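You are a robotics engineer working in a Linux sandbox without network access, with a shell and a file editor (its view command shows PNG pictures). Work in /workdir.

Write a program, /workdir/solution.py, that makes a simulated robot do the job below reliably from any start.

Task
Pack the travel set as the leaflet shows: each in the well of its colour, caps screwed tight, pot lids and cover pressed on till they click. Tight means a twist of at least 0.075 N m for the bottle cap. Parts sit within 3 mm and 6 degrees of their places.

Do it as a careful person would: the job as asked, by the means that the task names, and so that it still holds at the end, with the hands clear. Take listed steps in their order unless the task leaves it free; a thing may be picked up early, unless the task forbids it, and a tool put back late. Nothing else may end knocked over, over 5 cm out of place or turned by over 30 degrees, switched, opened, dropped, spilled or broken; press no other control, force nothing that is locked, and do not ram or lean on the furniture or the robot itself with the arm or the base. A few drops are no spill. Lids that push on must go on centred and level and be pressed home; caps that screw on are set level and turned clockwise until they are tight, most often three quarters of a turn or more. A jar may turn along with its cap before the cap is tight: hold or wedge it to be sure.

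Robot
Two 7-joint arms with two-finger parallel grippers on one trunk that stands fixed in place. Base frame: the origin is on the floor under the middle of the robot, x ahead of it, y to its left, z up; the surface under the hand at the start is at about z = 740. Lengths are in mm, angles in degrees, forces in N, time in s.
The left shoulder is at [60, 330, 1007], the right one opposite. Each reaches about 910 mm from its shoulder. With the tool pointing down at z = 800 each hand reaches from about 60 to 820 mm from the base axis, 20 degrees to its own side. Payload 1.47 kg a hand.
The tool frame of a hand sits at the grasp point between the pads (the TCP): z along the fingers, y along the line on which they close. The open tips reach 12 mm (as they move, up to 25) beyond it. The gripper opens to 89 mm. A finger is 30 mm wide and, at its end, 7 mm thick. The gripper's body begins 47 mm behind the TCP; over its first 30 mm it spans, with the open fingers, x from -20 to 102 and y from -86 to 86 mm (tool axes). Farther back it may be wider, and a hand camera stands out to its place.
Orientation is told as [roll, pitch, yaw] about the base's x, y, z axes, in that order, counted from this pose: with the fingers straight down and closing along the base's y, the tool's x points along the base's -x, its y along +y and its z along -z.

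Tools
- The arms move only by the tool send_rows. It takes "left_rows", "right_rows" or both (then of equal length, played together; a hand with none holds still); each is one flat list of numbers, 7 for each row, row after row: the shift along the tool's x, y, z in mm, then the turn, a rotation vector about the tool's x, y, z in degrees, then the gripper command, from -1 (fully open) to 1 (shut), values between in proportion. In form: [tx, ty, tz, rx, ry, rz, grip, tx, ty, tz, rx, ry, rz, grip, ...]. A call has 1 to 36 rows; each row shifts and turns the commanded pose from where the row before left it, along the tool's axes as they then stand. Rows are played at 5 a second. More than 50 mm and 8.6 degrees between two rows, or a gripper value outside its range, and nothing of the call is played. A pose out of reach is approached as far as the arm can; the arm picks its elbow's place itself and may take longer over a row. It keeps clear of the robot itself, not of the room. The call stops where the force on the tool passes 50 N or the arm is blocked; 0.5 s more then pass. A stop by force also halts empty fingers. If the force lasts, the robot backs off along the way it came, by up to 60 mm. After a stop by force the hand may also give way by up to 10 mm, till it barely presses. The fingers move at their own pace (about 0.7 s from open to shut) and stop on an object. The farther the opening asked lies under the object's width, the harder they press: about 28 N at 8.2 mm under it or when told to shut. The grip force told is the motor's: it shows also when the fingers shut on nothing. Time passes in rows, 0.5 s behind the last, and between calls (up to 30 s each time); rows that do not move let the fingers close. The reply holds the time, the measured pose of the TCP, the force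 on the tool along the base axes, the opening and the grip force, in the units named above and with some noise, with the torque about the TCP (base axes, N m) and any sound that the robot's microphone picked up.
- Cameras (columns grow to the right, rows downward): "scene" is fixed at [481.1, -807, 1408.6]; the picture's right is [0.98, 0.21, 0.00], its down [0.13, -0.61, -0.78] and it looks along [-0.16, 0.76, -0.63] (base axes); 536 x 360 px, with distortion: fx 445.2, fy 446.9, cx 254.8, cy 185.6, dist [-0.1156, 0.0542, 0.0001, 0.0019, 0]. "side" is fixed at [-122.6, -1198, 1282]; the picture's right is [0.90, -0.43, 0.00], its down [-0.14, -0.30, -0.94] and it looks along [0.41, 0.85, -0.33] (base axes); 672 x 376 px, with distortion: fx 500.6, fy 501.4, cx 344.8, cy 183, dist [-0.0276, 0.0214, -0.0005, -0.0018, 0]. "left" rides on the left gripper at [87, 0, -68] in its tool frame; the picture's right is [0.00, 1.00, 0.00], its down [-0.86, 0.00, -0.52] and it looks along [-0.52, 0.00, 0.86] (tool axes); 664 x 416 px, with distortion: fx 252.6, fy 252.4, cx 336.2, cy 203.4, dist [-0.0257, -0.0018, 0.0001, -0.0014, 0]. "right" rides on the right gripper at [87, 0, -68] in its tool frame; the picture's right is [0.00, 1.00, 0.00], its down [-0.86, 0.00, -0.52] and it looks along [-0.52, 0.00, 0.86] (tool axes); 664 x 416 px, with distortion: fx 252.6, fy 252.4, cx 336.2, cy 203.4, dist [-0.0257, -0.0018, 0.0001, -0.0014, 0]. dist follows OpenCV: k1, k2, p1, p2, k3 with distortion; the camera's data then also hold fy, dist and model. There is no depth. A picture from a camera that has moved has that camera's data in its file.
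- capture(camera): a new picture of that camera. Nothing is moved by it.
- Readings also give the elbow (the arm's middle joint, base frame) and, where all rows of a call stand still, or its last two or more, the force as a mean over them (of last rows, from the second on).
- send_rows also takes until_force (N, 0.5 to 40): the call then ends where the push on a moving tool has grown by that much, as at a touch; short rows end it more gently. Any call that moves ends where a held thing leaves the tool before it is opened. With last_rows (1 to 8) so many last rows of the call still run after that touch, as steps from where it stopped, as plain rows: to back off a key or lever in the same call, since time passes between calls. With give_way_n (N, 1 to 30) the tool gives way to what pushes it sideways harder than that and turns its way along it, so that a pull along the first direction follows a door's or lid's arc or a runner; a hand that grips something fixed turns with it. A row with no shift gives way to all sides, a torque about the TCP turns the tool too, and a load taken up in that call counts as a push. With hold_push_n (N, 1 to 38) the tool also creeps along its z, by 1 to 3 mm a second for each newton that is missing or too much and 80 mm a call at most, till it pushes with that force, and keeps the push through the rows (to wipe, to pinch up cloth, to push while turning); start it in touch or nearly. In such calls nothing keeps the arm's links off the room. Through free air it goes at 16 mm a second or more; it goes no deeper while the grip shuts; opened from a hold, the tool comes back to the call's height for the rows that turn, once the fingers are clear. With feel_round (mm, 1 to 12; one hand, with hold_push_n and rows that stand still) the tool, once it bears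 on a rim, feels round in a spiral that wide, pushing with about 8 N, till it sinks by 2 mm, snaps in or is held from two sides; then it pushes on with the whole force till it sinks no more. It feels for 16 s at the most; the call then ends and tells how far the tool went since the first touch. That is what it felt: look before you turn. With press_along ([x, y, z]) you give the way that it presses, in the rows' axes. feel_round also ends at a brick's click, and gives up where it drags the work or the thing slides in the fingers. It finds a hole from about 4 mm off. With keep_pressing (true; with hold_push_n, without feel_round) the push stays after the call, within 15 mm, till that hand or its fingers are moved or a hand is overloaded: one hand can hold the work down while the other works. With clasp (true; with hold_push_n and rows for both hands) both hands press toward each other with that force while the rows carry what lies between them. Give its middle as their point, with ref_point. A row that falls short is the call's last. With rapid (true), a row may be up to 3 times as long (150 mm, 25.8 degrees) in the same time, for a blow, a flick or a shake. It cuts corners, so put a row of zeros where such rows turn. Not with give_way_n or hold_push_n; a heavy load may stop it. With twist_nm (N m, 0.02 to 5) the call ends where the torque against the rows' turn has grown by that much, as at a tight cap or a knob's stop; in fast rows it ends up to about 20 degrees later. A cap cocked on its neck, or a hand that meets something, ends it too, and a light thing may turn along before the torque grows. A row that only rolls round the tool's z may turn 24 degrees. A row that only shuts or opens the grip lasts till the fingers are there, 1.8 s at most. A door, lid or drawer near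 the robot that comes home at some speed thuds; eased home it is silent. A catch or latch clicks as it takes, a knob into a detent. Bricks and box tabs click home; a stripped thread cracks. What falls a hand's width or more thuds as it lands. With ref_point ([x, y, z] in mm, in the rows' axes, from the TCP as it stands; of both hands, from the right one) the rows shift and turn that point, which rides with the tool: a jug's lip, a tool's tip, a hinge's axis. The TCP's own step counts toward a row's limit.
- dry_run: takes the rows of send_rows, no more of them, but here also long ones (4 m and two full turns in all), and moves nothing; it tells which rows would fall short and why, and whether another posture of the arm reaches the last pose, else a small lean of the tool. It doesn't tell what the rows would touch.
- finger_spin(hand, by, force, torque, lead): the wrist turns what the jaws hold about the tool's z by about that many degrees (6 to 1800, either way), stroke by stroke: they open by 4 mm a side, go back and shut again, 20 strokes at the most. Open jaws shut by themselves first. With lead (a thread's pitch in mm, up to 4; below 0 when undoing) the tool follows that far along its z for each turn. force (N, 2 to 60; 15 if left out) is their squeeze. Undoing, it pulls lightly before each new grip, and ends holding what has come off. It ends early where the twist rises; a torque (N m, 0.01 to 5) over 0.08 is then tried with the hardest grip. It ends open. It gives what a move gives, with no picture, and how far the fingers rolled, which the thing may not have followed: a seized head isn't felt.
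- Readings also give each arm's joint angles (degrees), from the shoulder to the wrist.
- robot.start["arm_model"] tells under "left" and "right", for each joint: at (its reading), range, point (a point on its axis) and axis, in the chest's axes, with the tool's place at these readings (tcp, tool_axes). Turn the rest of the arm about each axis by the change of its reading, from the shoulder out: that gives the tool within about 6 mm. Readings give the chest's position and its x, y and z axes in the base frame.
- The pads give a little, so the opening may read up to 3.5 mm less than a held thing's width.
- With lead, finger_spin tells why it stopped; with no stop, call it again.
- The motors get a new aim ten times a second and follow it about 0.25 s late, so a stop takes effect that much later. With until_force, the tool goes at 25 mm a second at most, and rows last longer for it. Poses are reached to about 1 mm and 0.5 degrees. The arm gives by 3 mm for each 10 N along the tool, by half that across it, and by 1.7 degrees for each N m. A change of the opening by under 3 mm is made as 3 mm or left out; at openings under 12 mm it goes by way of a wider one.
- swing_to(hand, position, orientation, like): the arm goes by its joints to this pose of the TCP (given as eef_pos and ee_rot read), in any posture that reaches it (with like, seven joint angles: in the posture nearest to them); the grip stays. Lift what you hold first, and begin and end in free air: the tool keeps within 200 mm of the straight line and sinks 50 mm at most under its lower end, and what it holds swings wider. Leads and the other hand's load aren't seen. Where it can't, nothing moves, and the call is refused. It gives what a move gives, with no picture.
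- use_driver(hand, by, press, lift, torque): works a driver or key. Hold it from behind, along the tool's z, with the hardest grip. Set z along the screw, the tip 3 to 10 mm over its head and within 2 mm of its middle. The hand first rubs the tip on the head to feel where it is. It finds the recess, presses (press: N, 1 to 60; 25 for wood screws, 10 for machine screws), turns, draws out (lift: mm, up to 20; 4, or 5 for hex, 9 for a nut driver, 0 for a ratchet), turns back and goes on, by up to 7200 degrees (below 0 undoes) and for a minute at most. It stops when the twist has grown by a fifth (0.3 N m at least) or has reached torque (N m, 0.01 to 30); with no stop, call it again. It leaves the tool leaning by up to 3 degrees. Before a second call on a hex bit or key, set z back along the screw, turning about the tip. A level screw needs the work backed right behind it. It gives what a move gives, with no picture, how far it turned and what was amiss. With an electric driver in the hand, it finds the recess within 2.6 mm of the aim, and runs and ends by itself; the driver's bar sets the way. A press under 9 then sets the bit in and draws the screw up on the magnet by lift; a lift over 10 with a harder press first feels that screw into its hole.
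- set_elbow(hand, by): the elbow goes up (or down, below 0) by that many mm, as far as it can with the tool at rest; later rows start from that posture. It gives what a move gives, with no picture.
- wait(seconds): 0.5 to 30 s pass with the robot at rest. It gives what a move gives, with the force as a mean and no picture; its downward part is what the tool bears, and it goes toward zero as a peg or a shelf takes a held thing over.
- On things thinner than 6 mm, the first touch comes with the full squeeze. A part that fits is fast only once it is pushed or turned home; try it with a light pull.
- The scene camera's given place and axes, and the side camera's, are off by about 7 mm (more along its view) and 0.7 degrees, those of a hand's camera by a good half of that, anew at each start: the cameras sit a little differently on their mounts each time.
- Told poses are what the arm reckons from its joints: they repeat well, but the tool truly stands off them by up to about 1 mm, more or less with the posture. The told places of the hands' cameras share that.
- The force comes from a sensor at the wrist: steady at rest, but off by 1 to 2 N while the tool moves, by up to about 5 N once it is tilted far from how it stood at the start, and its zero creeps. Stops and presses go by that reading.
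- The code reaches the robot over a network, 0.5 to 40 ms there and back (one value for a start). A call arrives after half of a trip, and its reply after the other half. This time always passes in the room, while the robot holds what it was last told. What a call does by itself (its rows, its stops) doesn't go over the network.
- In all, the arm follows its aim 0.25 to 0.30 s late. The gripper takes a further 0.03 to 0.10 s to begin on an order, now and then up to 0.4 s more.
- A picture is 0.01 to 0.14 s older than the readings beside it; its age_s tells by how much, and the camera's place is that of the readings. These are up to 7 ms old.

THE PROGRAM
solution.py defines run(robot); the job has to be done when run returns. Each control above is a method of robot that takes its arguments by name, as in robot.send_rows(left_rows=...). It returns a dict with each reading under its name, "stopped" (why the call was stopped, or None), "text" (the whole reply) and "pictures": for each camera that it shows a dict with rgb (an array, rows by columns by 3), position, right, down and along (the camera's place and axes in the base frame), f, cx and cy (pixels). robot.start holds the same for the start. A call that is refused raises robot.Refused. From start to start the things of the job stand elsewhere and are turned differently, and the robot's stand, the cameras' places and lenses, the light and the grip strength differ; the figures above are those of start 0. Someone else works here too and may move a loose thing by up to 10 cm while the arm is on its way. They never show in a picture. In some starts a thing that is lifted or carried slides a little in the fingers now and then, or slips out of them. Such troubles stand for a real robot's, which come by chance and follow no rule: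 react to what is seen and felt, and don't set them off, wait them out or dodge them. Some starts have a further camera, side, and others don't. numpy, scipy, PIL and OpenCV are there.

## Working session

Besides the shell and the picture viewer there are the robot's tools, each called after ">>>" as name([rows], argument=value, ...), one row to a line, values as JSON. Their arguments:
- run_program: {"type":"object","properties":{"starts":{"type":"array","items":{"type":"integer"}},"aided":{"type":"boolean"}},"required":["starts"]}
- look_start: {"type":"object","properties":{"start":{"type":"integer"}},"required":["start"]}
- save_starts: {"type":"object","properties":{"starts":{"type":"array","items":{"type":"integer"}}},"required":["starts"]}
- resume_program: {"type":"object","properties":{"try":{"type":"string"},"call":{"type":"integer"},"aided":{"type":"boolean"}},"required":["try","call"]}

Start 0 reads:
clock: 0.0
left_eef_pos: [446.6, 122.2, 1018.8]
left_ee_rot: [0.0, 0.0, 0.1]
left_contact_force: [0.0, 0.0, 0.0]
left_moment: [0.0, 0.0, 0.0]
left_grip_width: 88.8
left_finger_force: 0.0
left_joint angles: [51.6, -8.1, -21.9, 116.5, -3.2, 71.0, -149.0]
left_elbow: [79.0, 336.9, 1304.0]
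right_eef_pos: [415.3, -204.0, 1059.5]
right_ee_rot: [0.0, 0.0, 0.0]
right_contact_force: [0.0, 0.0, 0.0]
right_moment: [0.0, 0.0, 0.0]
right_grip_width: 88.8
right_finger_force: 0.1
right_joint angles: [80.1, -32.3, -46.5, 120.5, -23.0, 83.6, -138.8]
right_elbow: [76.0, -461.1, 1273.8]
chest position: [0.1, -0.1, 1007.2]
chest axes: [[1.0, 0.0004, 0.0], [-0.0004, 1.0, 0.0], [0.0, 0.0, 1.0]]
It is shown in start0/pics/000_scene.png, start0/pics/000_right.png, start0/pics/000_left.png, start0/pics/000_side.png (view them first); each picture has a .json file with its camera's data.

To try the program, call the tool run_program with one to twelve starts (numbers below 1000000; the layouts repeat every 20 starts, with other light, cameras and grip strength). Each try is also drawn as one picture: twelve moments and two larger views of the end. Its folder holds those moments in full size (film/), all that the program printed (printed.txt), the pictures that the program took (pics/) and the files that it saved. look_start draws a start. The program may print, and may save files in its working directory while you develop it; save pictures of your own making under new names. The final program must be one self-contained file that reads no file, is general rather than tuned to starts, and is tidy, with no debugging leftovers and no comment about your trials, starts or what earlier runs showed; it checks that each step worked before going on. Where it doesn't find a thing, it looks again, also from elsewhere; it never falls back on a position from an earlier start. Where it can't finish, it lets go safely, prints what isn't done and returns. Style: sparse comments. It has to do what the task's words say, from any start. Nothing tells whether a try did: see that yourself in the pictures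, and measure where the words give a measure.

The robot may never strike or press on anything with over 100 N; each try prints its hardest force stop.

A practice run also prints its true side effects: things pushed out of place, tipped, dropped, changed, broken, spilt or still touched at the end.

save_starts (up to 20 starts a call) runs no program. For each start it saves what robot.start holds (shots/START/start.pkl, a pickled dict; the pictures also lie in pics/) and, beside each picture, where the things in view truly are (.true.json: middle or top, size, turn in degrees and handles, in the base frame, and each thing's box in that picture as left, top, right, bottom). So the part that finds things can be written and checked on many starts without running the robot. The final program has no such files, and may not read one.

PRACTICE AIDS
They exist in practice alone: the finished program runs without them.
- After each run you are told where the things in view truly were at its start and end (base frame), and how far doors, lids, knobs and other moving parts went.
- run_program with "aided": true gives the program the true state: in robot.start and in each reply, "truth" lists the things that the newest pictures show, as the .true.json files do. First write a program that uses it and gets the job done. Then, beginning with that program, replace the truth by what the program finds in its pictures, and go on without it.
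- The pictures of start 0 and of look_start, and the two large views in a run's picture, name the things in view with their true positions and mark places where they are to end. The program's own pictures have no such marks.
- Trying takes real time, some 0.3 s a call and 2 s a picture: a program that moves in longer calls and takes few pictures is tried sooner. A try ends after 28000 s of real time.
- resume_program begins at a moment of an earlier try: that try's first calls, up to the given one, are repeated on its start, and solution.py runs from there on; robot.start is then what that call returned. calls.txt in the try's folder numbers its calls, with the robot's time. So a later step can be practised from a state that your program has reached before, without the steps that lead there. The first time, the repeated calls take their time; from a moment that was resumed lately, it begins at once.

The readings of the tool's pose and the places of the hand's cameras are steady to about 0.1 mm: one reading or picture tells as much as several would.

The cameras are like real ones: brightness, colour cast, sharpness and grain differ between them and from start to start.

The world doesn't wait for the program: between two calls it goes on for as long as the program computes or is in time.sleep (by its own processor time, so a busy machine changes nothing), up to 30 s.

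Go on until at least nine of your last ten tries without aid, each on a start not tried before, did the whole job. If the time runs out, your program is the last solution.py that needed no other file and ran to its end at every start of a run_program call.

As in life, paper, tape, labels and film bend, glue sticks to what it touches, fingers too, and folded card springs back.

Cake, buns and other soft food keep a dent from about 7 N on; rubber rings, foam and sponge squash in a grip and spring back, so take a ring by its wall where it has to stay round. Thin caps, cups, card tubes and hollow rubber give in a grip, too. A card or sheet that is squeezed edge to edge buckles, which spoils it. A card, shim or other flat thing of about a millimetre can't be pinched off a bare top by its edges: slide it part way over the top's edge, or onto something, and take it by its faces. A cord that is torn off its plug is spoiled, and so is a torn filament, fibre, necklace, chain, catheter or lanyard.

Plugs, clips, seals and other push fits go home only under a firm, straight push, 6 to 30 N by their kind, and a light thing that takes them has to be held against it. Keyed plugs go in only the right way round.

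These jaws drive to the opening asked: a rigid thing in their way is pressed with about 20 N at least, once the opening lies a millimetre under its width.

```bash
cd /workdir; ls -laR . | head -50; cat start0/pics/*.json; nproc; free -g; python3 -c "import sys, numpy, scipy, cv2, PIL; print(sys.version, numpy.__version__, scipy.__version__, cv2.__version__)"
```

```text
.:
total 16
drwxr-xr-x  4 agent agent 4096 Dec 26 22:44 .
drwxr-xr-x 22 root  root  4096 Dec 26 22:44 ..
drwxr-xr-x  2 agent agent 4096 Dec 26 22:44 pics
drwxr-xr-x  3 agent agent 4096 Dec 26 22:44 start0

./pics:
total 8
drwxr-xr-x 2 agent agent 4096 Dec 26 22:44 .
drwxr-xr-x 4 agent agent 4096 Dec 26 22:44 ..

./start0:
total 12
drwxr-xr-x 3 agent agent 4096 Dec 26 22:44 .
drwxr-xr-x 4 agent agent 4096 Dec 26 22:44 ..
drwxr-xr-x 2 agent agent 4096 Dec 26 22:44 pics

./start0/pics:
total 1444
drwxr-xr-x 2 agent agent   4096 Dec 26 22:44 .
drwxr-xr-x 3 agent agent   4096 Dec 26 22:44 ..
-rw-r--r-- 1 agent agent    274 Jan  1  1970 000_left.json
-rw-r--r-- 1 agent agent 405292 Jan  1  1970 000_left.png
-rw-r--r-- 1 agent agent    274 Jan  1  1970 000_right.json
-rw-r--r-- 1 agent agent 421029 Jan  1  1970 000_right.png
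-rw-r--r-- 1 agent agent    273 Jan  1  1970 000_scene.json
-rw-r--r-- 1 agent agent 275462 Jan  1  1970 000_scene.png
-rw-r--r-- 1 agent agent    279 Jan  1  1970 000_side.json
-rw-r--r-- 1 agent agent 344835 Jan  1  1970 000_side.png
{"position": [360.7, 122.0, 1086.1], "right": [-0.0026, 1.0, -0.0012], "down": [0.8561, 0.0029, 0.5168], "along": [0.5168, 0.0004, -0.8561], "f": 252.6, "cx": 336.2, "cy": 203.4, "fy": 252.4, "dist": [-0.0257, -0.0018, 0.0001, -0.0014, 0], "model": "radial", "age_s": 0.016}{"position": [328.8, -203.7, 1127.5], "right": [-0.0016, 1.0, -0.0016], "down": [0.856, 0.0022, 0.5169], "along": [0.5169, -0.0005, -0.856], "f": 252.6, "cx": 336.2, "cy": 203.4, "fy": 252.4, "dist": [-0.0257, -0.0018, 0.0001, -0.0014, 0], "model": "radial", "age_s": 0.047}{"position": [481.1, -807.0, 1408.6], "right": [0.9784, 0.2067, 0.0], "down": [0.1295, -0.6133, -0.7792], "along": [-0.161, 0.7624, -0.6268], "f": 445.2, "cx": 254.8, "cy": 185.6, "fy": 446.9, "dist": [-0.1156, 0.0542, 0.0001, 0.0019, 0], "model": "radial", "age_s": 0.043}{"position": [-122.6, -1198.0, 1282.0], "right": [0.9018, -0.4322, 0.0], "down": [-0.1419, -0.2961, -0.9445], "along": [0.4082, 0.8518, -0.3284], "f": 500.6, "cx": 344.8, "cy": 183.0, "fy": 501.4, "dist": [-0.0276, 0.0214, -0.0005, -0.0018, 0], "model": "radial", "age_s": 0.018}2
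               total        used        free      shared  buff/cache   available
Mem:               3           0           3           0           0           3
Swap:              0           0           0
3.13.15 (main, Aug  5 2026, 12:25:43) [GCC 15.3.0] 2.3.5 1.16.1 4.12.0
```

View /workdir/start0/pics/000_scene.png

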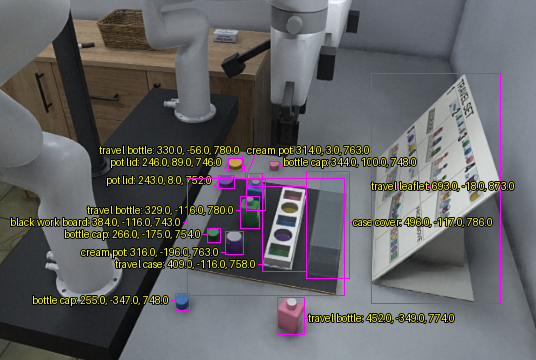

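View /workdir/start0/pics/000_right.png

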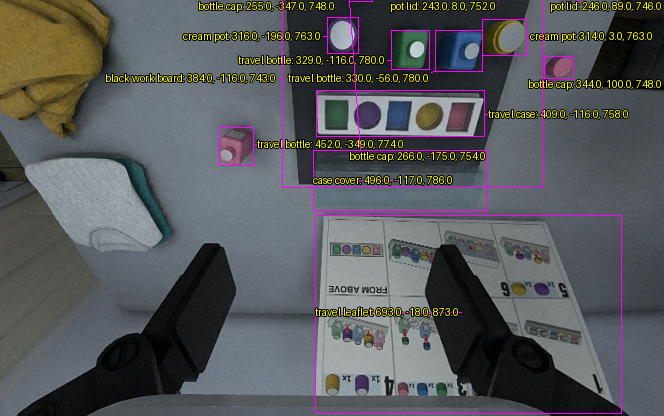

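View /workdir/start0/pics/000_left.png

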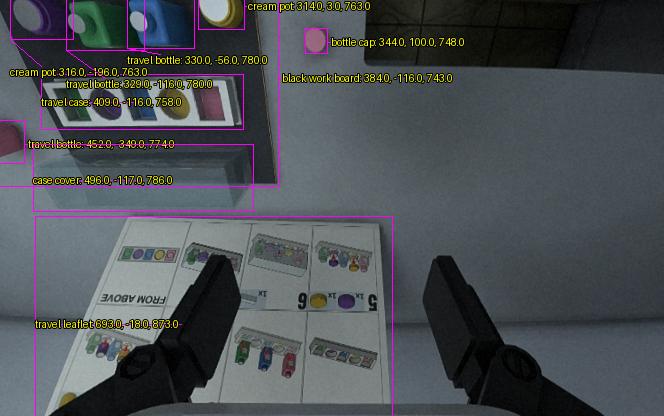

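View /workdir/start0/pics/000_side.png

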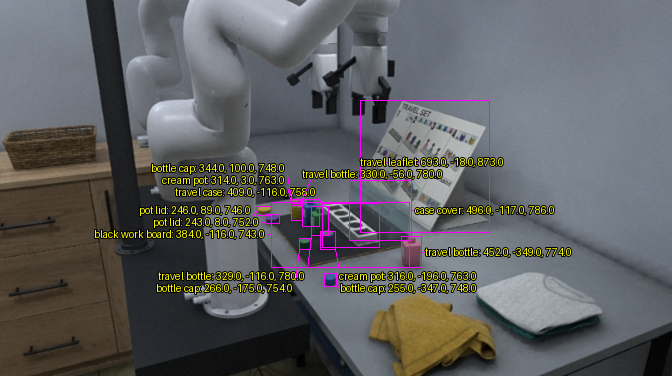

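>>> save_starts(starts=[0,1,2,3,4,5,6,7,8,9,10,11,12,13,14,15,16,17,18,19])

```text
shots/0: start.pkl, pics/000_scene.true.json, pics/000_right.true.json, pics/000_left.true.json, pics/000_side.true.json
shots/1: start.pkl, pics/000_scene.true.json, pics/000_right.true.json, pics/000_left.true.json, pics/000_side.true.json
shots/2: start.pkl, pics/000_scene.true.json, pics/000_right.true.json, pics/000_left.true.json, pics/000_side.true.json
shots/3: start.pkl, pics/000_scene.true.json, pics/000_right.true.json, pics/000_left.true.json, pics/000_side.true.json
shots/4: start.pkl, pics/000_scene.true.json, pics/000_right.true.json, pics/000_left.true.json, pics/000_side.true.json
shots/5: start.pkl, pics/000_scene.true.json, pics/000_right.true.json, pics/000_left.true.json, pics/000_side.true.json
shots/6: start.pkl, pics/000_scene.true.json, pics/000_right.true.json, pics/000_left.true.json, pics/000_side.true.json
shots/7: start.pkl, pics/000_scene.true.json, pics/000_right.true.json, pics/000_left.true.json, pics/000_side.true.json
shots/8: start.pkl, pics/000_scene.true.json, pics/000_right.true.json, pics/000_left.true.json, pics/000_side.true.json
shots/9: start.pkl, pics/000_scene.true.json, pics/000_right.true.json, pics/000_left.true.json, pics/000_side.true.json
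shots/10: start.pkl, pics/000_scene.true.json, pics/000_right.true.json, pics/000_left.true.json, pics/000_side.true.json
shots/11: start.pkl, pics/000_scene.true.json, pics/000_right.true.json, pics/000_left.true.json, pics/000_side.true.json
shots/12: start.pkl, pics/000_scene.true.json, pics/000_right.true.json, pics/000_left.true.json, pics/000_side.true.json
shots/13: start.pkl, pics/000_scene.true.json, pics/000_right.true.json, pics/000_left.true.json, pics/000_side.true.json
shots/14: start.pkl, pics/000_scene.true.json, pics/000_right.true.json, pics/000_left.true.json, pics/000_side.true.json
shots/15: start.pkl, pics/000_scene.true.json, pics/000_right.true.json, pics/000_left.true.json, pics/000_side.true.json
shots/16: start.pkl, pics/000_scene.true.json, pics/000_right.true.json, pics/000_left.true.json, pics/000_side.true.json
shots/17: start.pkl, pics/000_scene.true.json, pics/000_right.true.json, pics/000_left.true.json, pics/000_side.true.json
shots/18: start.pkl, pics/000_scene.true.json, pics/000_right.true.json, pics/000_left.true.json, pics/000_side.true.json
shots/19: start.pkl, pics/000_scene.true.json, pics/000_right.true.json, pics/000_left.true.json, pics/000_side.true.json
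```

```bash
cd /workdir; ls shots/0 shots/0/pics; cat shots/0/pics/000_scene.true.json; echo; python3 -c "
import pickle,numpy as np
s=pickle.load(open('shots/0/start.pkl','rb'))
for k,v in s.items():
    if k=='pictures':
        for c,p in v.items(): print(c,{a:(b.shape if hasattr(b,'shape') and b.ndim>1 else b) for a,b in p.items()})
    else: print(k,v)
"
```

```text
shots/0:
pics
start.pkl

shots/0/pics:
000_left.json
000_left.png
000_left.true.json
000_right.json
000_right.png
000_right.true.json
000_scene.json
000_scene.png
000_scene.true.json
000_side.json
000_side.png
000_side.true.json
{"time_s": 0.0, "things": [{"name": "travel case", "centre": [409.0, -116.0, 758.0], "size": [230.0, 58.0, 24.0], "yaw": -90.0, "tilt": 0, "foot_top_z": [746.0, 770.0], "box": [262, 186, 306, 271]}, {"name": "travel bottle", "centre": [452.0, -349.0, 774.0], "size": [30.0, 38.0, 68.0], "yaw": 74.0, "tilt": 0, "foot_top_z": [740.0, 808.0], "box": [277, 297, 304, 334]}, {"name": "cream pot", "centre": [314.0, 3.0, 763.0], "size": [36.0, 36.0, 35.0], "yaw": -113.0, "tilt": 0, "foot_top_z": [746.0, 781.0], "box": [247, 173, 262, 186]}, {"name": "travel bottle", "centre": [330.0, -56.0, 780.0], "size": [30.0, 38.0, 68.0], "yaw": -90.0, "tilt": 0, "foot_top_z": [746.0, 814.0], "box": [246, 179, 265, 210]}, {"name": "cream pot", "centre": [316.0, -196.0, 763.0], "size": [36.0, 36.0, 35.0], "yaw": -33.0, "tilt": 0, "foot_top_z": [746.0, 781.0], "box": [225, 231, 243, 254]}, {"name": "travel bottle", "centre": [329.0, -116.0, 780.0], "size": [30.0, 38.0, 68.0], "yaw": -90.0, "tilt": 0, "foot_top_z": [746.0, 814.0], "box": [240, 196, 259, 228]}, {"name": "bottle cap", "centre": [344.0, 100.0, 748.0], "size": [25.0, 25.0, 17.0], "yaw": -47.0, "tilt": 0, "foot_top_z": [740.0, 757.0], "box":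 [269, 161, 279, 171]}, {"name": "pot lid", "centre": [246.0, 89.0, 746.0], "size": [36.0, 36.0, 12.0], "yaw": 144.0, "tilt": 0, "foot_top_z": [740.0, 752.0], "box": [228, 158, 242, 171]}, {"name": "bottle cap", "centre": [255.0, -347.0, 748.0], "size": [25.0, 25.0, 17.0], "yaw": 33.0, "tilt": 0, "foot_top_z": [740.0, 757.0], "box": [175, 293, 189, 310]}, {"name": "pot lid", "centre": [243.0, 8.0, 752.0], "size": [36.0, 36.0, 12.0], "yaw": 105.0, "tilt": 0, "foot_top_z": [746.0, 758.0], "box": [218, 175, 234, 188]}, {"name": "bottle cap", "centre": [266.0, -175.0, 754.0], "size": [25.0, 25.0, 17.0], "yaw": -90.0, "tilt": 0, "foot_top_z": [746.0, 763.0], "box": [207, 228, 220, 242]}, {"name": "case cover", "centre": [496.0, -117.0, 786.0], "size": [230.0, 58.0, 81.0], "yaw": -90.0, "tilt": 0, "foot_top_z": [746.0, 827.0], "box": [306, 171, 349, 278]}, {"name": "black work board", "centre": [384.0, -116.0, 743.0], "size": [300.0, 290.0, 6.0], "yaw": -90.0, "tilt": 0, "foot_top_z": [740.0, 746.0], "box": [187, 178, 344, 295]}, {"name": "travel leaflet", "centre": [693.0, -18.0, 873.0], "size": [420.0, 193.0, 265.0], "yaw": -92.0, "tilt": 0, "foot_top_z": [740.0, 1005.0], "box": [371, 73, 500, 303]}]}
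stopped None
text clock: 0.0
left_eef_pos: [446.6, 122.2, 1018.8]
left_ee_rot: [0.0, 0.0, 0.1]
left_contact_force: [0.0, 0.0, 0.0]
left_moment: [0.0, 0.0, 0.0]
left_grip_width: 88.8
left_finger_force: 0.0
left_joint angles: [51.6, -8.1, -21.9, 116.5, -3.2, 71.0, -149.0]
left_elbow: [79.0, 336.9, 1304.0]
right_eef_pos: [415.3, -204.0, 1059.5]
right_ee_rot: [0.0, 0.0, 0.0]
right_contact_force: [0.0, 0.0, 0.0]
right_moment: [0.0, 0.0, 0.0]
right_grip_width: 88.8
right_finger_force: 0.1
right_joint angles: [80.1, -32.3, -46.5, 120.5, -23.0, 83.6, -138.8]
right_elbow: [76.0, -461.1, 1273.8]
chest position: [0.1, -0.1, 1007.2]
chest axes: [[1.0, 0.0004, 0.0], [-0.0004, 1.0, 0.0], [0.0, 0.0, 1.0]]
clock 0.0
left_eef_pos [446.6, 122.2, 1018.8]
left_ee_rot [0.0, 0.0, 0.1]
left_contact_force [0.0, 0.0, 0.0]
left_moment [0.0, 0.0, 0.0]
left_grip_width 88.8
left_finger_force 0.0
left_joint angles [51.6, -8.1, -21.9, 116.5, -3.2, 71.0, -149.0]
left_elbow [79.0, 336.9, 1304.0]
right_eef_pos [415.3, -204.0, 1059.5]
right_ee_rot [0.0, 0.0, 0.0]
right_contact_force [0.0, 0.0, 0.0]
right_moment [0.0, 0.0, 0.0]
right_grip_width 88.8
right_finger_force 0.1
right_joint angles [80.1, -32.3, -46.5, 120.5, -23.0, 83.6, -138.8]
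right_elbow [76.0, -461.1, 1273.8]
chest position [0.1, -0.1, 1007.2]
chest axes [[1.0, 0.0004, 0.0], [-0.0004, 1.0, 0.0], [0.0, 0.0, 1.0]]
scene {'position': array([ 481.1, -807. , 1408.6]), 'right': array([0.9784, 0.2067, 0.    ]), 'down': array([ 0.1295, -0.6133, -0.7792]), 'along': array([-0.161 ,  0.7624, -0.6268]), 'f': 445.2, 'cx': 254.8, 'cy': 185.6, 'fy': 446.9, 'dist': array([-1.156e-01,  5.420e-02,  1.000e-04,  1.900e-03,  0.000e+00]), 'model': 'radial', 'age_s': 0.043, 'rgb': (360, 536, 3)}
right {'position': array([ 328.8, -203.7, 1127.5]), 'right': array([-0.0016,  1.    , -0.0016]), 'down': array([0.856 , 0.0022, 0.5169]), 'along': array([ 5.169e-01, -5.000e-04, -8.560e-01]), 'f': 252.6, 'cx': 336.2, 'cy': 203.4, 'fy': 252.4, 'dist': array([-0.0257, -0.0018,  0.0001, -0.0014,  0.    ]), 'model': 'radial', 'age_s': 0.047, 'rgb': (416, 664, 3)}
left {'position': array([ 360.7,  122. , 1086.1]), 'right': array([-0.0026,  1.    , -0.0012]), 'down': array([0.8561, 0.0029, 0.5168]), 'along': array([ 5.168e-01,  4.000e-04, -8.561e-01]), 'f': 252.6, 'cx': 336.2, 'cy': 203.4, 'fy': 252.4, 'dist': array([-0.0257, -0.0018,  0.0001, -0.0014,  0.    ]), 'model': 'radial', 'age_s': 0.016, 'rgb': (416, 664, 3)}
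side {'position': array([ -122.6, -1198. ,  1282. ]), 'right': array([ 0.9018, -0.4322,  0.    ]), 'down': array([-0.1419, -0.2961, -0.9445]), 'along': array([ 0.4082,  0.8518, -0.3284]), 'f': 500.6, 'cx': 344.8, 'cy': 183.0, 'fy': 501.4, 'dist': array([-0.0276,  0.0214, -0.0005, -0.0018,  0.    ]), 'model': 'radial', 'age_s': 0.018, 'rgb': (376, 672, 3)}
arm_model {'left': {'at': [51.61, -8.11, -21.93, 116.55, -3.2, 70.98, -148.99], 'range': [[-175.0, 175.0], [-116.0, 118.0], [-175.0, 175.0], [-3.0, 181.0], [-175.0, 175.0], [-95.0, 178.0], [-175.0, 175.0]], 'point': [[60.0, 330.0, 0.0], [60.0, 330.0, 0.0], [34.3, 362.4, 290.1], [79.6, 336.8, 296.9], [381.3, 161.1, 258.7], [381.3, 161.1, 258.7], [446.5, 122.1, 161.7]], 'axis': [[0.0, 0.0, -1.0], [0.7838, 0.621, 0.0], [0.0876, -0.1106, -0.99], [0.4975, 0.8658, -0.0527], [-0.8112, 0.4859, 0.3254], [0.5139, 0.8578, 0.0001], [-0.0005, 0.0001, 1.0]], 'slides': [False, False, False, False, False, False, False], 'tcp': [446.6, 122.0, 11.9], 'tool_axes': [[-1.0, -0.0015, -0.0005], [-0.0015, 1.0, -0.0001], [0.0005, -0.0001, -1.0]]}, 'right': {'at': [80.13, -32.33, -46.48, 120.53, -23.01, 83.56, -138.81], 'range': [[-175.0, 175.0], [-116.0, 118.0], [-175.0, 175.0], [-3.0, 181.0], [-175.0, 175.0], [-95.0, 178.0], [-175.0, 175.0]], 'point': [[60.0, -330.0, 0.0], [60.0, -330.0, 0.0], [33.1, -484.4, 247.6], [75.9, -460.8, 266.9], [357.9, -254.2, 299.5], [357.9, -254.2, 299.5], [415.2, -204.2, 202.5]], 'axis': [[0.0, 0.0, 1.0], [-0.9852, 0.1714, 0.0], [-0.0917, -0.5269, 0.845], [-0.5735, 0.7216, 0.3878], [0.7478, 0.6544, -0.112], [-0.6586, 0.7525, -0.0007], [0.0005, -0.0005, -1.0]], 'slides': [False, False, False, False, False, False, False], 'tcp': [415.3, -204.2, 52.7], 'tool_axes': [[-1.0, -0.0002, -0.0005], [-0.0002, 1.0, -0.0005],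 [0.0005, -0.0005, -1.0]]}}
```

```bash
cd /workdir; cat > truth.py <<'E'
import json,glob,pickle
def truth(s):
    seen={}
    for f in sorted(glob.glob(f'shots/{s}/pics/*.true.json')):
        for t in json.load(open(f))['things']:
            seen[(t['name'],tuple(t['centre']))]=t
    return list(seen.values())
if __name__=='__main__':
    for s in range(20):
        st=pickle.load(open(f'shots/{s}/start.pkl','rb'))
        print('==',s,list(st['pictures']),st['left_eef_pos'],st['right_eef_pos'],st['left_ee_rot'],st['chest position'])
        for t in sorted(truth(s),key=lambda t:t['name']):
            print('  ',t['name'][:14].ljust(14),[int(x) for x in t['centre']],[int(x) for x in t['size']],int(t['yaw']),t['tilt'] or '',int(t['foot_top_z'][0]))
E
python3 truth.py | head -150
```

```text
== 0 ['scene', 'right', 'left', 'side'] [446.6, 122.2, 1018.8] [415.3, -204.0, 1059.5] [0.0, 0.0, 0.1] [0.1, -0.1, 1007.2]
   black work boa [384, -116, 743] [300, 290, 6] -90  740
   bottle cap     [344, 100, 748] [25, 25, 17] -47  740
   bottle cap     [255, -347, 748] [25, 25, 17] 33  740
   bottle cap     [266, -175, 754] [25, 25, 17] -90  746
   case cover     [496, -117, 786] [230, 58, 81] -90  746
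   cream pot      [314, 3, 763] [36, 36, 35] -113  746
   cream pot      [316, -196, 763] [36, 36, 35] -33  746
   pot lid        [246, 89, 746] [36, 36, 12] 144  740
   pot lid        [243, 8, 752] [36, 36, 12] 105  746
   travel bottle  [452, -349, 774] [30, 38, 68] 74  740
   travel bottle  [330, -56, 780] [30, 38, 68] -90  746
   travel bottle  [329, -116, 780] [30, 38, 68] -90  746
   travel case    [409, -116, 758] [230, 58, 24] -90  746
   travel leaflet [693, -18, 873] [420, 193, 265] -92  740
== 1 ['scene', 'right', 'left', 'side'] [483.5, 184.8, 992.0] [363.5, -145.9, 1081.1] [0.0, 0.0, 0.1] [-0.1, 0.1, 1007.0]
   black work boa [378, -65, 743] [300, 290, 6] -90  740
   bottle cap     [256, -42, 754] [25, 25, 17] -105  746
   bottle cap     [265, -128, 754] [25, 25, 17] 126  746
   bottle cap     [240, -283, 748] [25, 25, 17] -25  740
   case cover     [490, -65, 786] [230, 58, 81] -90  746
   cream pot      [420, 95, 761] [36, 36, 35] -34 16 738
   cream pot      [302, -262, 757] [36, 36, 35] -62  740
   pot lid        [333, 96, 750] [36, 36, 12] -23 12 739
   pot lid        [258, 113, 746] [36, 36, 12] 10  740
   travel bottle  [298, -187, 780] [30, 38, 68] -151  746
   travel bottle  [323, -5, 780] [30, 38, 68] -90  746
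   travel bottle  [417, -277, 774] [30, 38, 68] -121  740
   travel case    [403, -65, 758] [230, 58, 24] -90  746
   travel leaflet [685, -98, 873] [420, 193, 265] -82  740
== 2 ['scene', 'right', 'left', 'side'] [468.2, 345.2, 1039.8] [453.5, -92.3, 1018.8] [0.0, 0.0, 0.1] [0.2, -0.0, 1007.0]
   black work boa [378, 35, 743] [300, 290, 6] -90  740
   bottle cap     [263, -157, 748] [25, 25, 17] -79  740
   bottle cap     [260, -85, 754] [25, 25, 17] -90  746
   bottle cap     [285, 247, 748] [25, 25, 17] -67  740
   case cover     [497, 80, 775] [230, 58, 81] 84 90 746
   cream pot      [234, 233, 757] [36, 36, 35] 177  740
   cream pot      [421, -199, 757] [36, 36, 35] -25  740
   pot lid        [234, 82, 752] [36, 36, 12] 159  746
   pot lid        [459, 270, 746] [36, 36, 12] 178  740
   travel bottle  [279, -18, 780] [30, 38, 68] -57  746
   travel bottle  [323, 95, 780] [30, 38, 68] -90  746
   travel bottle  [323, 35, 780] [30, 38, 68] -90  746
   travel case    [403, 35, 758] [230, 58, 24] -90  746
   travel leaflet [696, 13, 873] [420, 193, 265] -88  740
== 3 ['scene', 'right', 'left', 'side'] [407.1, 219.7, 1078.1] [409.5, -215.7, 1063.2] [0.0, 0.0, 0.1] [-0.1, -0.1, 1007.1]
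   black work boa [430, -38, 743] [300, 290, 6] -95  740
   bottle cap     [425, 209, 748] [25, 25, 17] 1  740
   bottle cap     [289, -103, 754] [25, 25, 17] -152  746
   bottle cap     [281, -206, 748] [25, 25, 17] -64  740
   case cover     [542, -49, 786] [230, 58, 81] -95  746
   cream pot      [374, 213, 757] [36, 36, 35] 3  740
   cream pot      [379, -156, 763] [36, 36, 35] -95  746
   pot lid        [498, 158, 746] [36, 36, 12] -160  740
   pot lid        [297, 111, 751] [36, 36, 12] 92 15 738
   travel bottle  [370, -93, 780] [30, 38, 68] -95  746
   travel bottle  [383, -228, 774] [30, 38, 68] 43  740
   travel bottle  [372, -6, 780] [30, 38, 68] 9  746
   travel case    [455, -41, 758] [230, 58, 24] -95  746
   travel leaflet [760, -69, 873] [420, 193, 265] -107  740Traceback (most recent call last):
  File "/workdir/truth.py", line 13, in <module>
    print('  ',t['name'][:14].ljust(14),[int(x) for x in t['centre']],[int(x) for x in t['size']],int(t['yaw']),t['tilt'] or '',int(t['foot_top_z'][0]))
                                                                                       ~^^^^^^^^
KeyError: 'size'
```

```bash
cd /workdir; python3 -c "
import cv2,numpy as np
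for k in range(2):
  ims=[cv2.imread(f'shots/{s}/pics/000_scene.png') for s in range(k*10,k*10+10)]
  print([i.shape for i in ims])
  ims=[cv2.resize(i,(536,360)) for i in ims]+[np.zeros((360,536,3),np.uint8)]*2
  cv2.imwrite(f'pics/m{k}.png',np.vstack([np.hstack(ims[i*3:i*3+3]) for i in range(4)]))
"
```

```text
[(360, 536, 3), (360, 536, 3), (360, 536, 3), (360, 536, 3), (360, 536, 3), (360, 536, 3), (360, 536, 3), (360, 536, 3), (360, 536, 3), (360, 536, 3)]
[(360, 536, 3), (360, 536, 3), (360, 536, 3), (360, 536, 3), (360, 536, 3), (360, 536, 3), (360, 536, 3), (360, 536, 3), (360, 536, 3), (360, 536, 3)]
```

View /workdir/pics/m0.png

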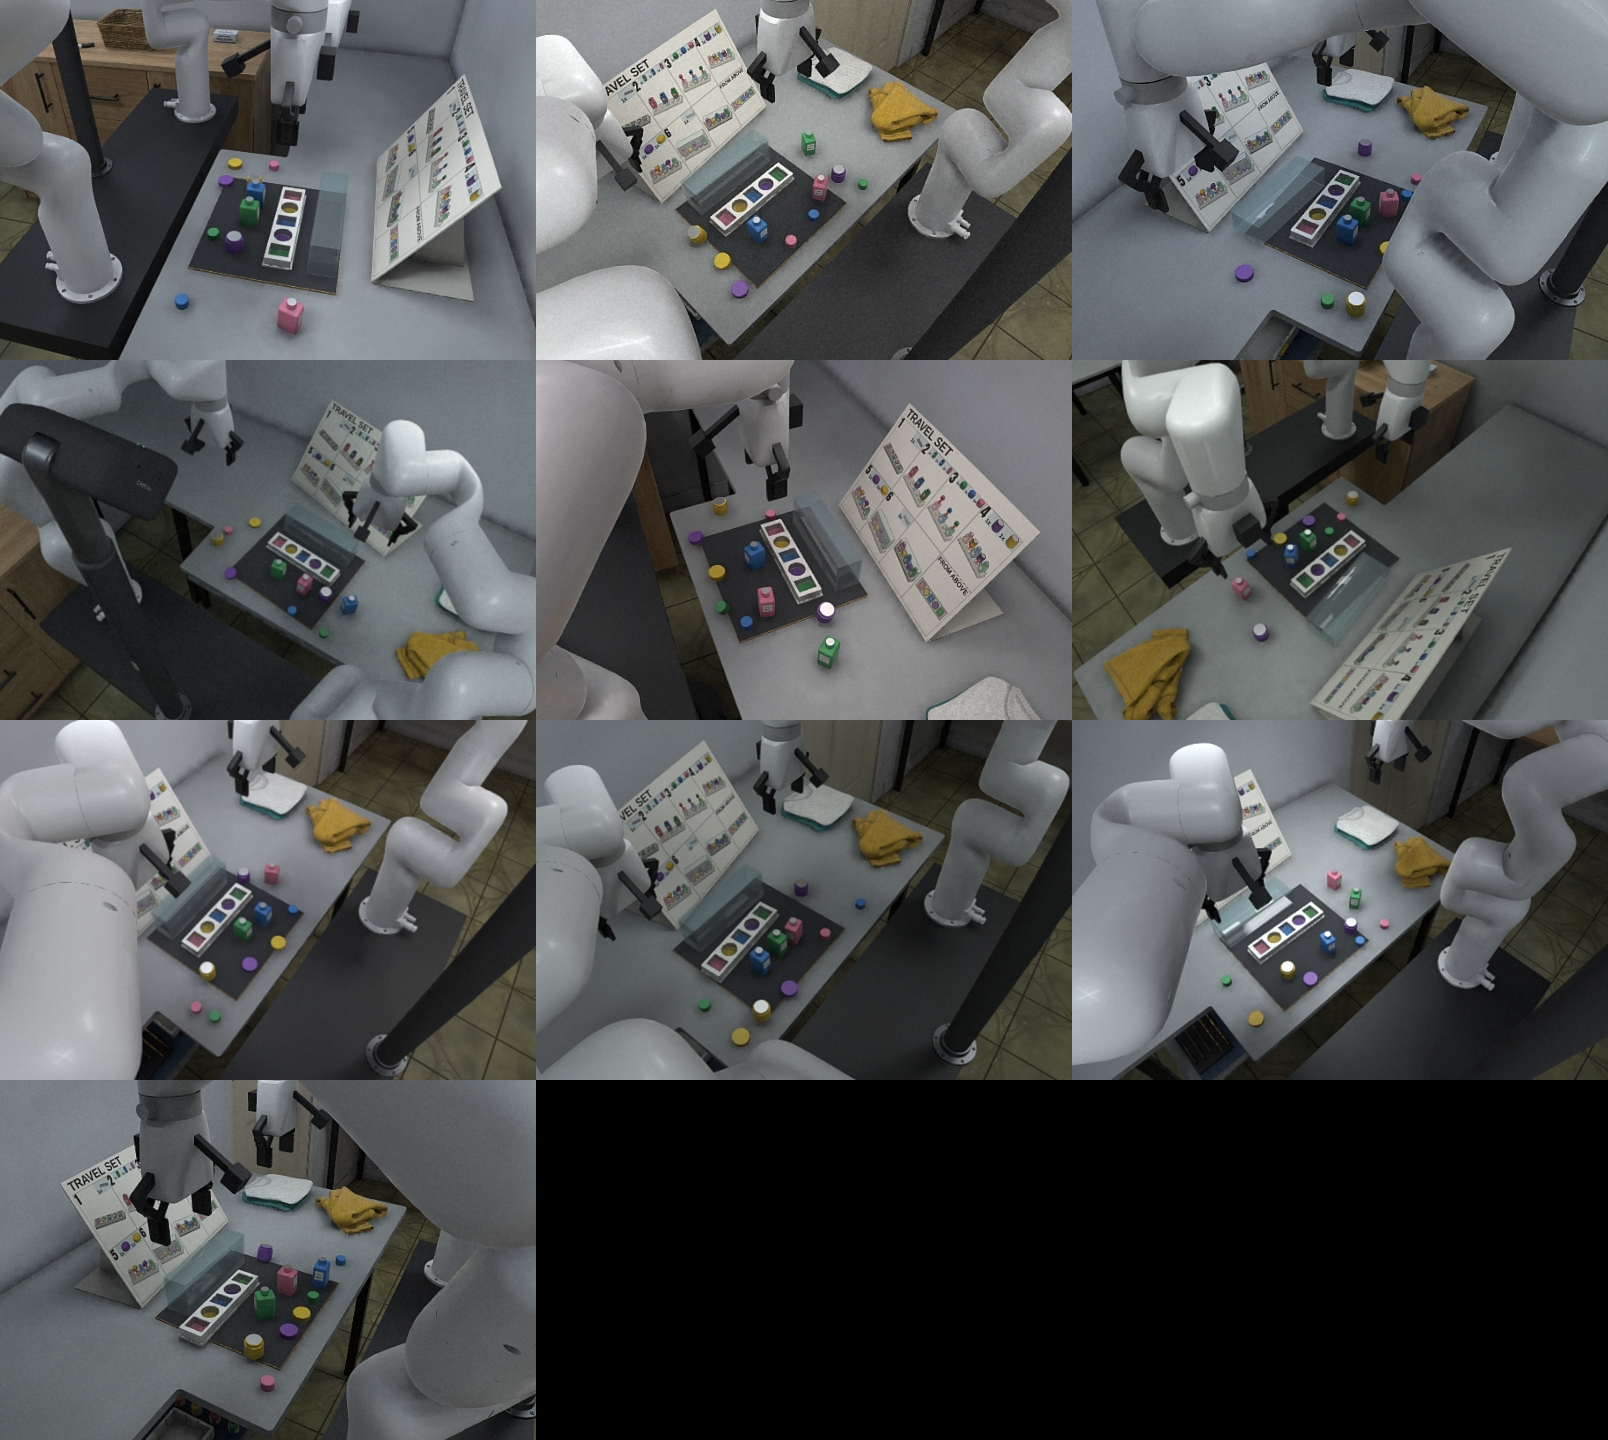

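```bash
cd /workdir; cat > truth.py <<'E'
import json,glob,pickle
def truth(s):
    seen={}
    for f in sorted(glob.glob(f'shots/{s}/pics/*.true.json')):
        for t in json.load(open(f))['things']:
            seen[(t['name'],tuple(t.get('centre',t.get('top',[0]))))]=t
    return list(seen.values())
if __name__=='__main__':
    for s in range(4,20):
        st=pickle.load(open(f'shots/{s}/start.pkl','rb'))
        print('==',s,len(st['pictures']),st['left_eef_pos'],st['right_eef_pos'])
        o=[]
        for t in sorted(truth(s),key=lambda t:t['name']):
            if 'size' not in t: o.append(str(t)); continue
            o.append(f"{t['name'].split()[-1]}{tuple(int(x) for x in t['centre'])}y{int(t['yaw'])}"+(f" T{t['tilt']}" if t['tilt'] else '')+ (str(t['size']) if t['name'].split()[-1] not in ('cap','lid','pot','bottle','cover','case','board','leaflet') else ''))
        print('   ','; '.join(o).replace(', ',','))
E
python3 truth.py
```

```text
== 4 4 [504.7, 360.0, 1008.3] [382.9, -82.7, 1071.9]
    board(428,-15,743)y-90; cap(466,132,754)y49; cap(310,-135,754)y-90; cap(276,-79,752)y-122 T21; cover(540,-15,786)y-90; pot(361,208,757)y84; pot(464,-176,761)y-150 T15; lid(293,13,752)y-114; lid(278,136,749)y174 T11; bottle(360,-116,780)y-12; bottle(381,7,780)y101; bottle(428,-263,774)y-53; case(453,-15,758)y-90; leaflet(728,-105,873)y-93
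== 5 4 [452.3, 99.1, 1012.4] [463.8, -339.5, 1042.8]
    board(428,-115,743)y-90; cap(369,19,754)y-35; cap(284,-245,754)y-117; cap(381,-43,754)y-61; cover(565,-161,775)y-83 T90; pot(342,96,757)y-135; pot(477,-367,757)y154; t-shirt(618,-614,770)y-89[180.0,199.0,20.0]; lid(301,-155,752)y151; lid(310,-55,752)y-90; bottle(358,-330,774)y98; bottle(377,-179,780)y-139; bottle(373,-115,780)y-90; case(453,-115,758)y-90; leaflet(749,-176,873)y-86; {'name': 'yellow t-shirt','centre': [382.0,-602.0,763.0],'corners': [[284.0,-679.0,754.0],[438.0,-702.0,763.0],[487.0,-609.0,742.0],[341.0,-489.0,745.0]],'top_z': 800.0,'own_corners': [[293.0,-622.0,742.0],[363.0,-681.0,755.0],[437.0,-690.0,751.0],[347.0,-501.0,741.0]],'lies_open': 0.24,'neck': [489.0,-635.0,754.0],'box': [363,344,492,379]}
== 6 4 [372.3, 122.7, 1086.9] [400.9, -232.3, 1085.7]
    board(378,-65,743)y-90; cap(296,151,748)y-170; cap(259,-197,754)y-111; cap(249,143,748)y-60; cover(490,-65,786)y-90; pot(328,70,763)y-117; pot(431,-214,763)y12; lid(237,-94,752)y150; lid(260,-5,752)y-90; bottle(367,-258,774)y112; bottle(309,-131,780)y93; bottle(323,-65,780)y-90; case(403,-65,758)y-90; leaflet(640,-12,873)y-89
== 7 4 [462.7, 267.8, 993.8] [439.4, -145.1, 1017.8]
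    board(378,35,743)y-90; cap(259,-64,754)y96; cap(245,-201,748)y-36; cap(357,241,748)y-61; cover(490,35,786)y-90; pot(247,182,763)y83; pot(393,-149,757)y157; t-shirt(568,-464,770)y-89[180.0,199.0,20.0]; lid(248,247,746)y-10; lid(237,102,752)y33; bottle(315,-14,780)y-169; bottle(323,95,780)y-90; bottle(323,35,780)y-90; case(405,69,758)y-86; leaflet(696,-48,873)y-78; {'name': 'yellow t-shirt','centre': [332.0,-452.0,763.0],'corners': [[234.0,-529.0,754.0],[388.0,-551.0,763.0],[437.0,-459.0,742.0],[291.0,-339.0,745.0]],'top_z': 800.0,'own_corners': [[243.0,-472.0,742.0],[313.0,-531.0,755.0],[387.0,-540.0,751.0],[297.0,-351.0,741.0]],'lies_open': 0.24,'neck': [439.0,-485.0,754.0],'box': [275,135,335,172]}
== 8 4 [383.7, 78.8, 1060.5] [465.0, -436.3, 1083.7]
    board(428,-65,743)y-90; cap(289,-283,748)y-179; cap(294,-187,754)y93; cap(444,142,748)y-112; cover(562,-33,775)y91 T90; pot(355,12,763)y-76; pot(343,-202,763)y111; t-shirt(624,-558,750)y-91[180.0,199.0,20.0]; t-shirt(618,-564,770)y-89[180.0,199.0,20.0]; lid(313,146,746)y-21; lid(302,-16,752)y87; bottle(496,-286,774)y93; bottle(341,-112,780)y81; bottle(400,-279,774)y34; case(453,-65,758)y-90; {'name': 'yellow t-shirt','centre': [382.0,-552.0,763.0],'corners': [[284.0,-629.0,754.0],[438.0,-651.0,763.0],[487.0,-559.0,742.0],[341.0,-439.0,745.0]],'top_z': 800.0,'own_corners': [[293.0,-572.0,742.0],[363.0,-631.0,755.0],[438.0,-640.0,751.0],[347.0,-451.0,741.0]],'lies_open': 0.24,'neck': [489.0,-585.0,754.0],'box': [395,361,455,379]}
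== 9 4 [412.3, 209.7, 1047.1] [441.4, -139.2, 1030.3]
    board(428,-15,743)y-90; cap(287,178,748)y-89; cap(311,-250,748)y-5; cap(310,-75,754)y-90; cover(540,-15,786)y-90; pot(344,124,763)y35; pot(479,-172,762)y-176 T20; lid(310,-15,752)y-90; lid(310,45,752)y-90; bottle(373,-75,780)y-90; bottle(319,-138,780)y-175; bottle(378,19,780)y-48; case(466,44,758)y-90; leaflet(733,-72,873)y-84
== 10 4 [431.3, 166.3, 1018.5] [410.7, -213.4, 1075.5]
    board(482,-52,743)y-87; cap(327,132,748)y158; cap(367,-188,754)y97; cap(335,-142,752)y-115 T22; cover(594,-46,786)y-87; pot(523,121,757)y-50; pot(422,-114,763)y-129; lid(420,49,752)y-166; lid(334,26,752)y97; bottle(414,-286,774)y162; bottle(594,-257,774)y-120; bottle(380,-51,780)y126; case(507,-50,758)y-87
== 11 4 [450.7, 105.6, 990.4] [379.9, -264.2, 1096.9]
    board(378,-121,743)y-89; cap(241,-6,754)y-14; cap(258,-212,754)y32; cap(322,-3,754)y-107; cover(490,-120,786)y-89; pot(264,90,757)y128; pot(300,-335,757)y95; lid(406,109,746)y-1; lid(403,32,751)y-83 T18; bottle(415,-342,774)y-42; bottle(332,-143,780)y-96; bottle(428,-269,780)y-106; case(403,-121,758)y-89; leaflet(669,-35,873)y-87
== 12 4 [448.2, 115.2, 1029.9] [409.6, -215.7, 1055.8]
    board(410,-115,743)y-91; cap(468,43,752)y127 T19; cap(287,-361,748)y23; cap(442,122,748)y-33; cover(534,-73,775)y91 T90; pot(298,99,757)y-157; pot(416,-276,761)y-32 T15; lid(292,-112,752)y-91; lid(347,11,752)y-97; bottle(340,-248,780)y1; bottle(356,-54,780)y-91; bottle(490,-348,774)y-89; case(435,-115,758)y-91; leaflet(724,-207,873)y-91
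== 13 4 [401.5, 230.1, 1037.5] [433.9, -162.6, 1043.1]
    board(422,-10,743)y-90; cap(272,48,753)y84 T29; cap(272,-116,753)y-42 T24; cap(304,-70,754)y-90; cover(534,-9,786)y-90; pot(331,199,757)y-168; pot(416,-171,761)y-162 T15; lid(329,108,752)y-102; lid(451,191,746)y-121; bottle(345,-249,774)y-141; bottle(366,50,780)y-90; bottle(371,-35,780)y-14; case(447,-9,758)y-90; leaflet(725,-131,873)y-103; {'name': 'yellow t-shirt','centre': [382.0,-502.0,763.0],'corners': [[284.0,-579.0,754.0],[438.0,-601.0,763.0],[487.0,-509.0,742.0],[341.0,-389.0,745.0]],'top_z': 800.0,'own_corners': [[293.0,-522.0,742.0],[363.0,-581.0,755.0],[437.0,-590.0,751.0],[347.0,-401.0,741.0]],'lies_open': 0.24,'neck': [489.0,-535.0,754.0],'box': [437,364,504,379]}
== 14 4 [438.3, 147.2, 1047.1] [420.0, -194.3, 1080.3]
    board(428,-115,743)y-90; cap(318,41,753)y47 T24; cap(278,-236,753)y119 T26; cap(302,-57,754)y129; cover(540,-115,786)y-90; pot(302,-114,763)y51; pot(340,-237,763)y-180; lid(519,42,750)y66 T15; lid(474,135,746)y132; bottle(377,-90,780)y7; bottle(318,-181,780)y178; bottle(339,-312,774)y102; case(453,-115,758)y-90; leaflet(753,-68,873)y-95
== 15 4 [390.0, 36.2, 1052.5] [420.7, -352.3, 1073.1]
    board(388,-124,743)y-93; cap(239,-99,753)y-172 T25; cap(245,-162,754)y162; cap(255,84,748)y90; cover(500,-131,786)y-93; pot(408,88,757)y-163; pot(448,-300,757)y-128; t-shirt(568,-614,770)y-89[180.0,199.0,20.0]; lid(350,-9,752)y-52; lid(264,-43,752)y48; bottle(271,-290,774)y-8; bottle(337,-61,780)y-93; bottle(333,-121,780)y-93; case(413,-126,758)y-93; leaflet(686,-129,873)y-88; {'name': 'yellow t-shirt','centre': [332.0,-602.0,763.0],'corners': [[234.0,-679.0,754.0],[388.0,-702.0,763.0],[437.0,-609.0,742.0],[291.0,-489.0,745.0]],'top_z': 800.0,'own_corners': [[243.0,-622.0,742.0],[313.0,-681.0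,755.0],[387.0,-690.0,751.0],[297.0,-501.0,741.0]],'lies_open': 0.24,'neck': [439.0,-635.0,754.0],'box': [241,142,326,180]}
== 16 4 [432.7, 163.8, 1013.7] [407.6, -219.4, 1026.1]
    board(378,-65,743)y-90; cap(245,50,754)y-31; cap(247,-287,748)y134; cap(244,-183,754)y-119; cover(490,-65,786)y-90; pot(442,150,757)y73; pot(322,-306,757)y-120; lid(260,-65,752)y-90; lid(264,152,746)y-65; bottle(411,-306,774)y128; bottle(322,-184,780)y62; bottle(331,-116,780)y127; case(403,-65,758)y-90; leaflet(662,-72,873)y-93; {'name': 'yellow t-shirt','centre': [332.0,-552.0,763.0],'corners': [[234.0,-629.0,754.0],[388.0,-651.0,763.0],[437.0,-559.0,742.0],[291.0,-439.0,745.0]],'top_z': 800.0,'own_corners': [[243.0,-572.0,742.0],[313.0,-631.0,755.0],[388.0,-640.0,751.0],[297.0,-451.0,741.0]],'lies_open': 0.24,'neck': [439.0,-585.0,754.0]}
== 17 4 [441.8, 137.0, 1025.6] [411.7, -211.5, 1049.3]
    board(378,-115,743)y-90; cap(450,42,753)y-175 T23; cap(248,-193,754)y-113; cap(228,-54,753)y-110 T25; cover(490,-115,786)y-90; pot(366,50,761)y124 T12; pot(355,-326,757)y-138; lid(260,-115,752)y-90; lid(274,82,746)y-65; bottle(274,-347,774)y146; bottle(323,-55,780)y-90; bottle(323,-115,780)y-90; case(403,-115,758)y-90; leaflet(707,-59,873)y-109
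== 18 4 [431.9, 314.4, 1064.9] [499.4, -25.8, 1021.3]
    board(378,35,743)y-90; cap(254,222,748)y-133; cap(229,-121,752)y168 T17; cap(258,-56,754)y-116; cover(490,35,786)y-90; pot(345,235,757)y-89; pot(314,-57,763)y-59; lid(246,61,752)y-44; lid(271,152,752)y66; bottle(333,-198,774)y90; bottle(323,95,780)y-90; bottle(311,20,780)y118; case(403,35,758)y-90; leaflet(676,119,873)y-95
== 19 4 [453.8, 92.0, 1018.1] [395.9, -239.8, 1081.9]
    board(428,-115,743)y-90; cap(374,102,748)y73; cap(284,12,754)y67; cap(348,27,754)y68; cover(540,-115,786)y-90; pot(302,-320,757)y-96; pot(422,-351,757)y22; lid(310,-115,752)y-90; lid(310,-55,752)y-90; bottle(358,-352,774)y174; bottle(373,-55,780)y-90; bottle(386,-128,780)y5; case(453,-115,758)y-90; leaflet(737,-181,873)y-103
```

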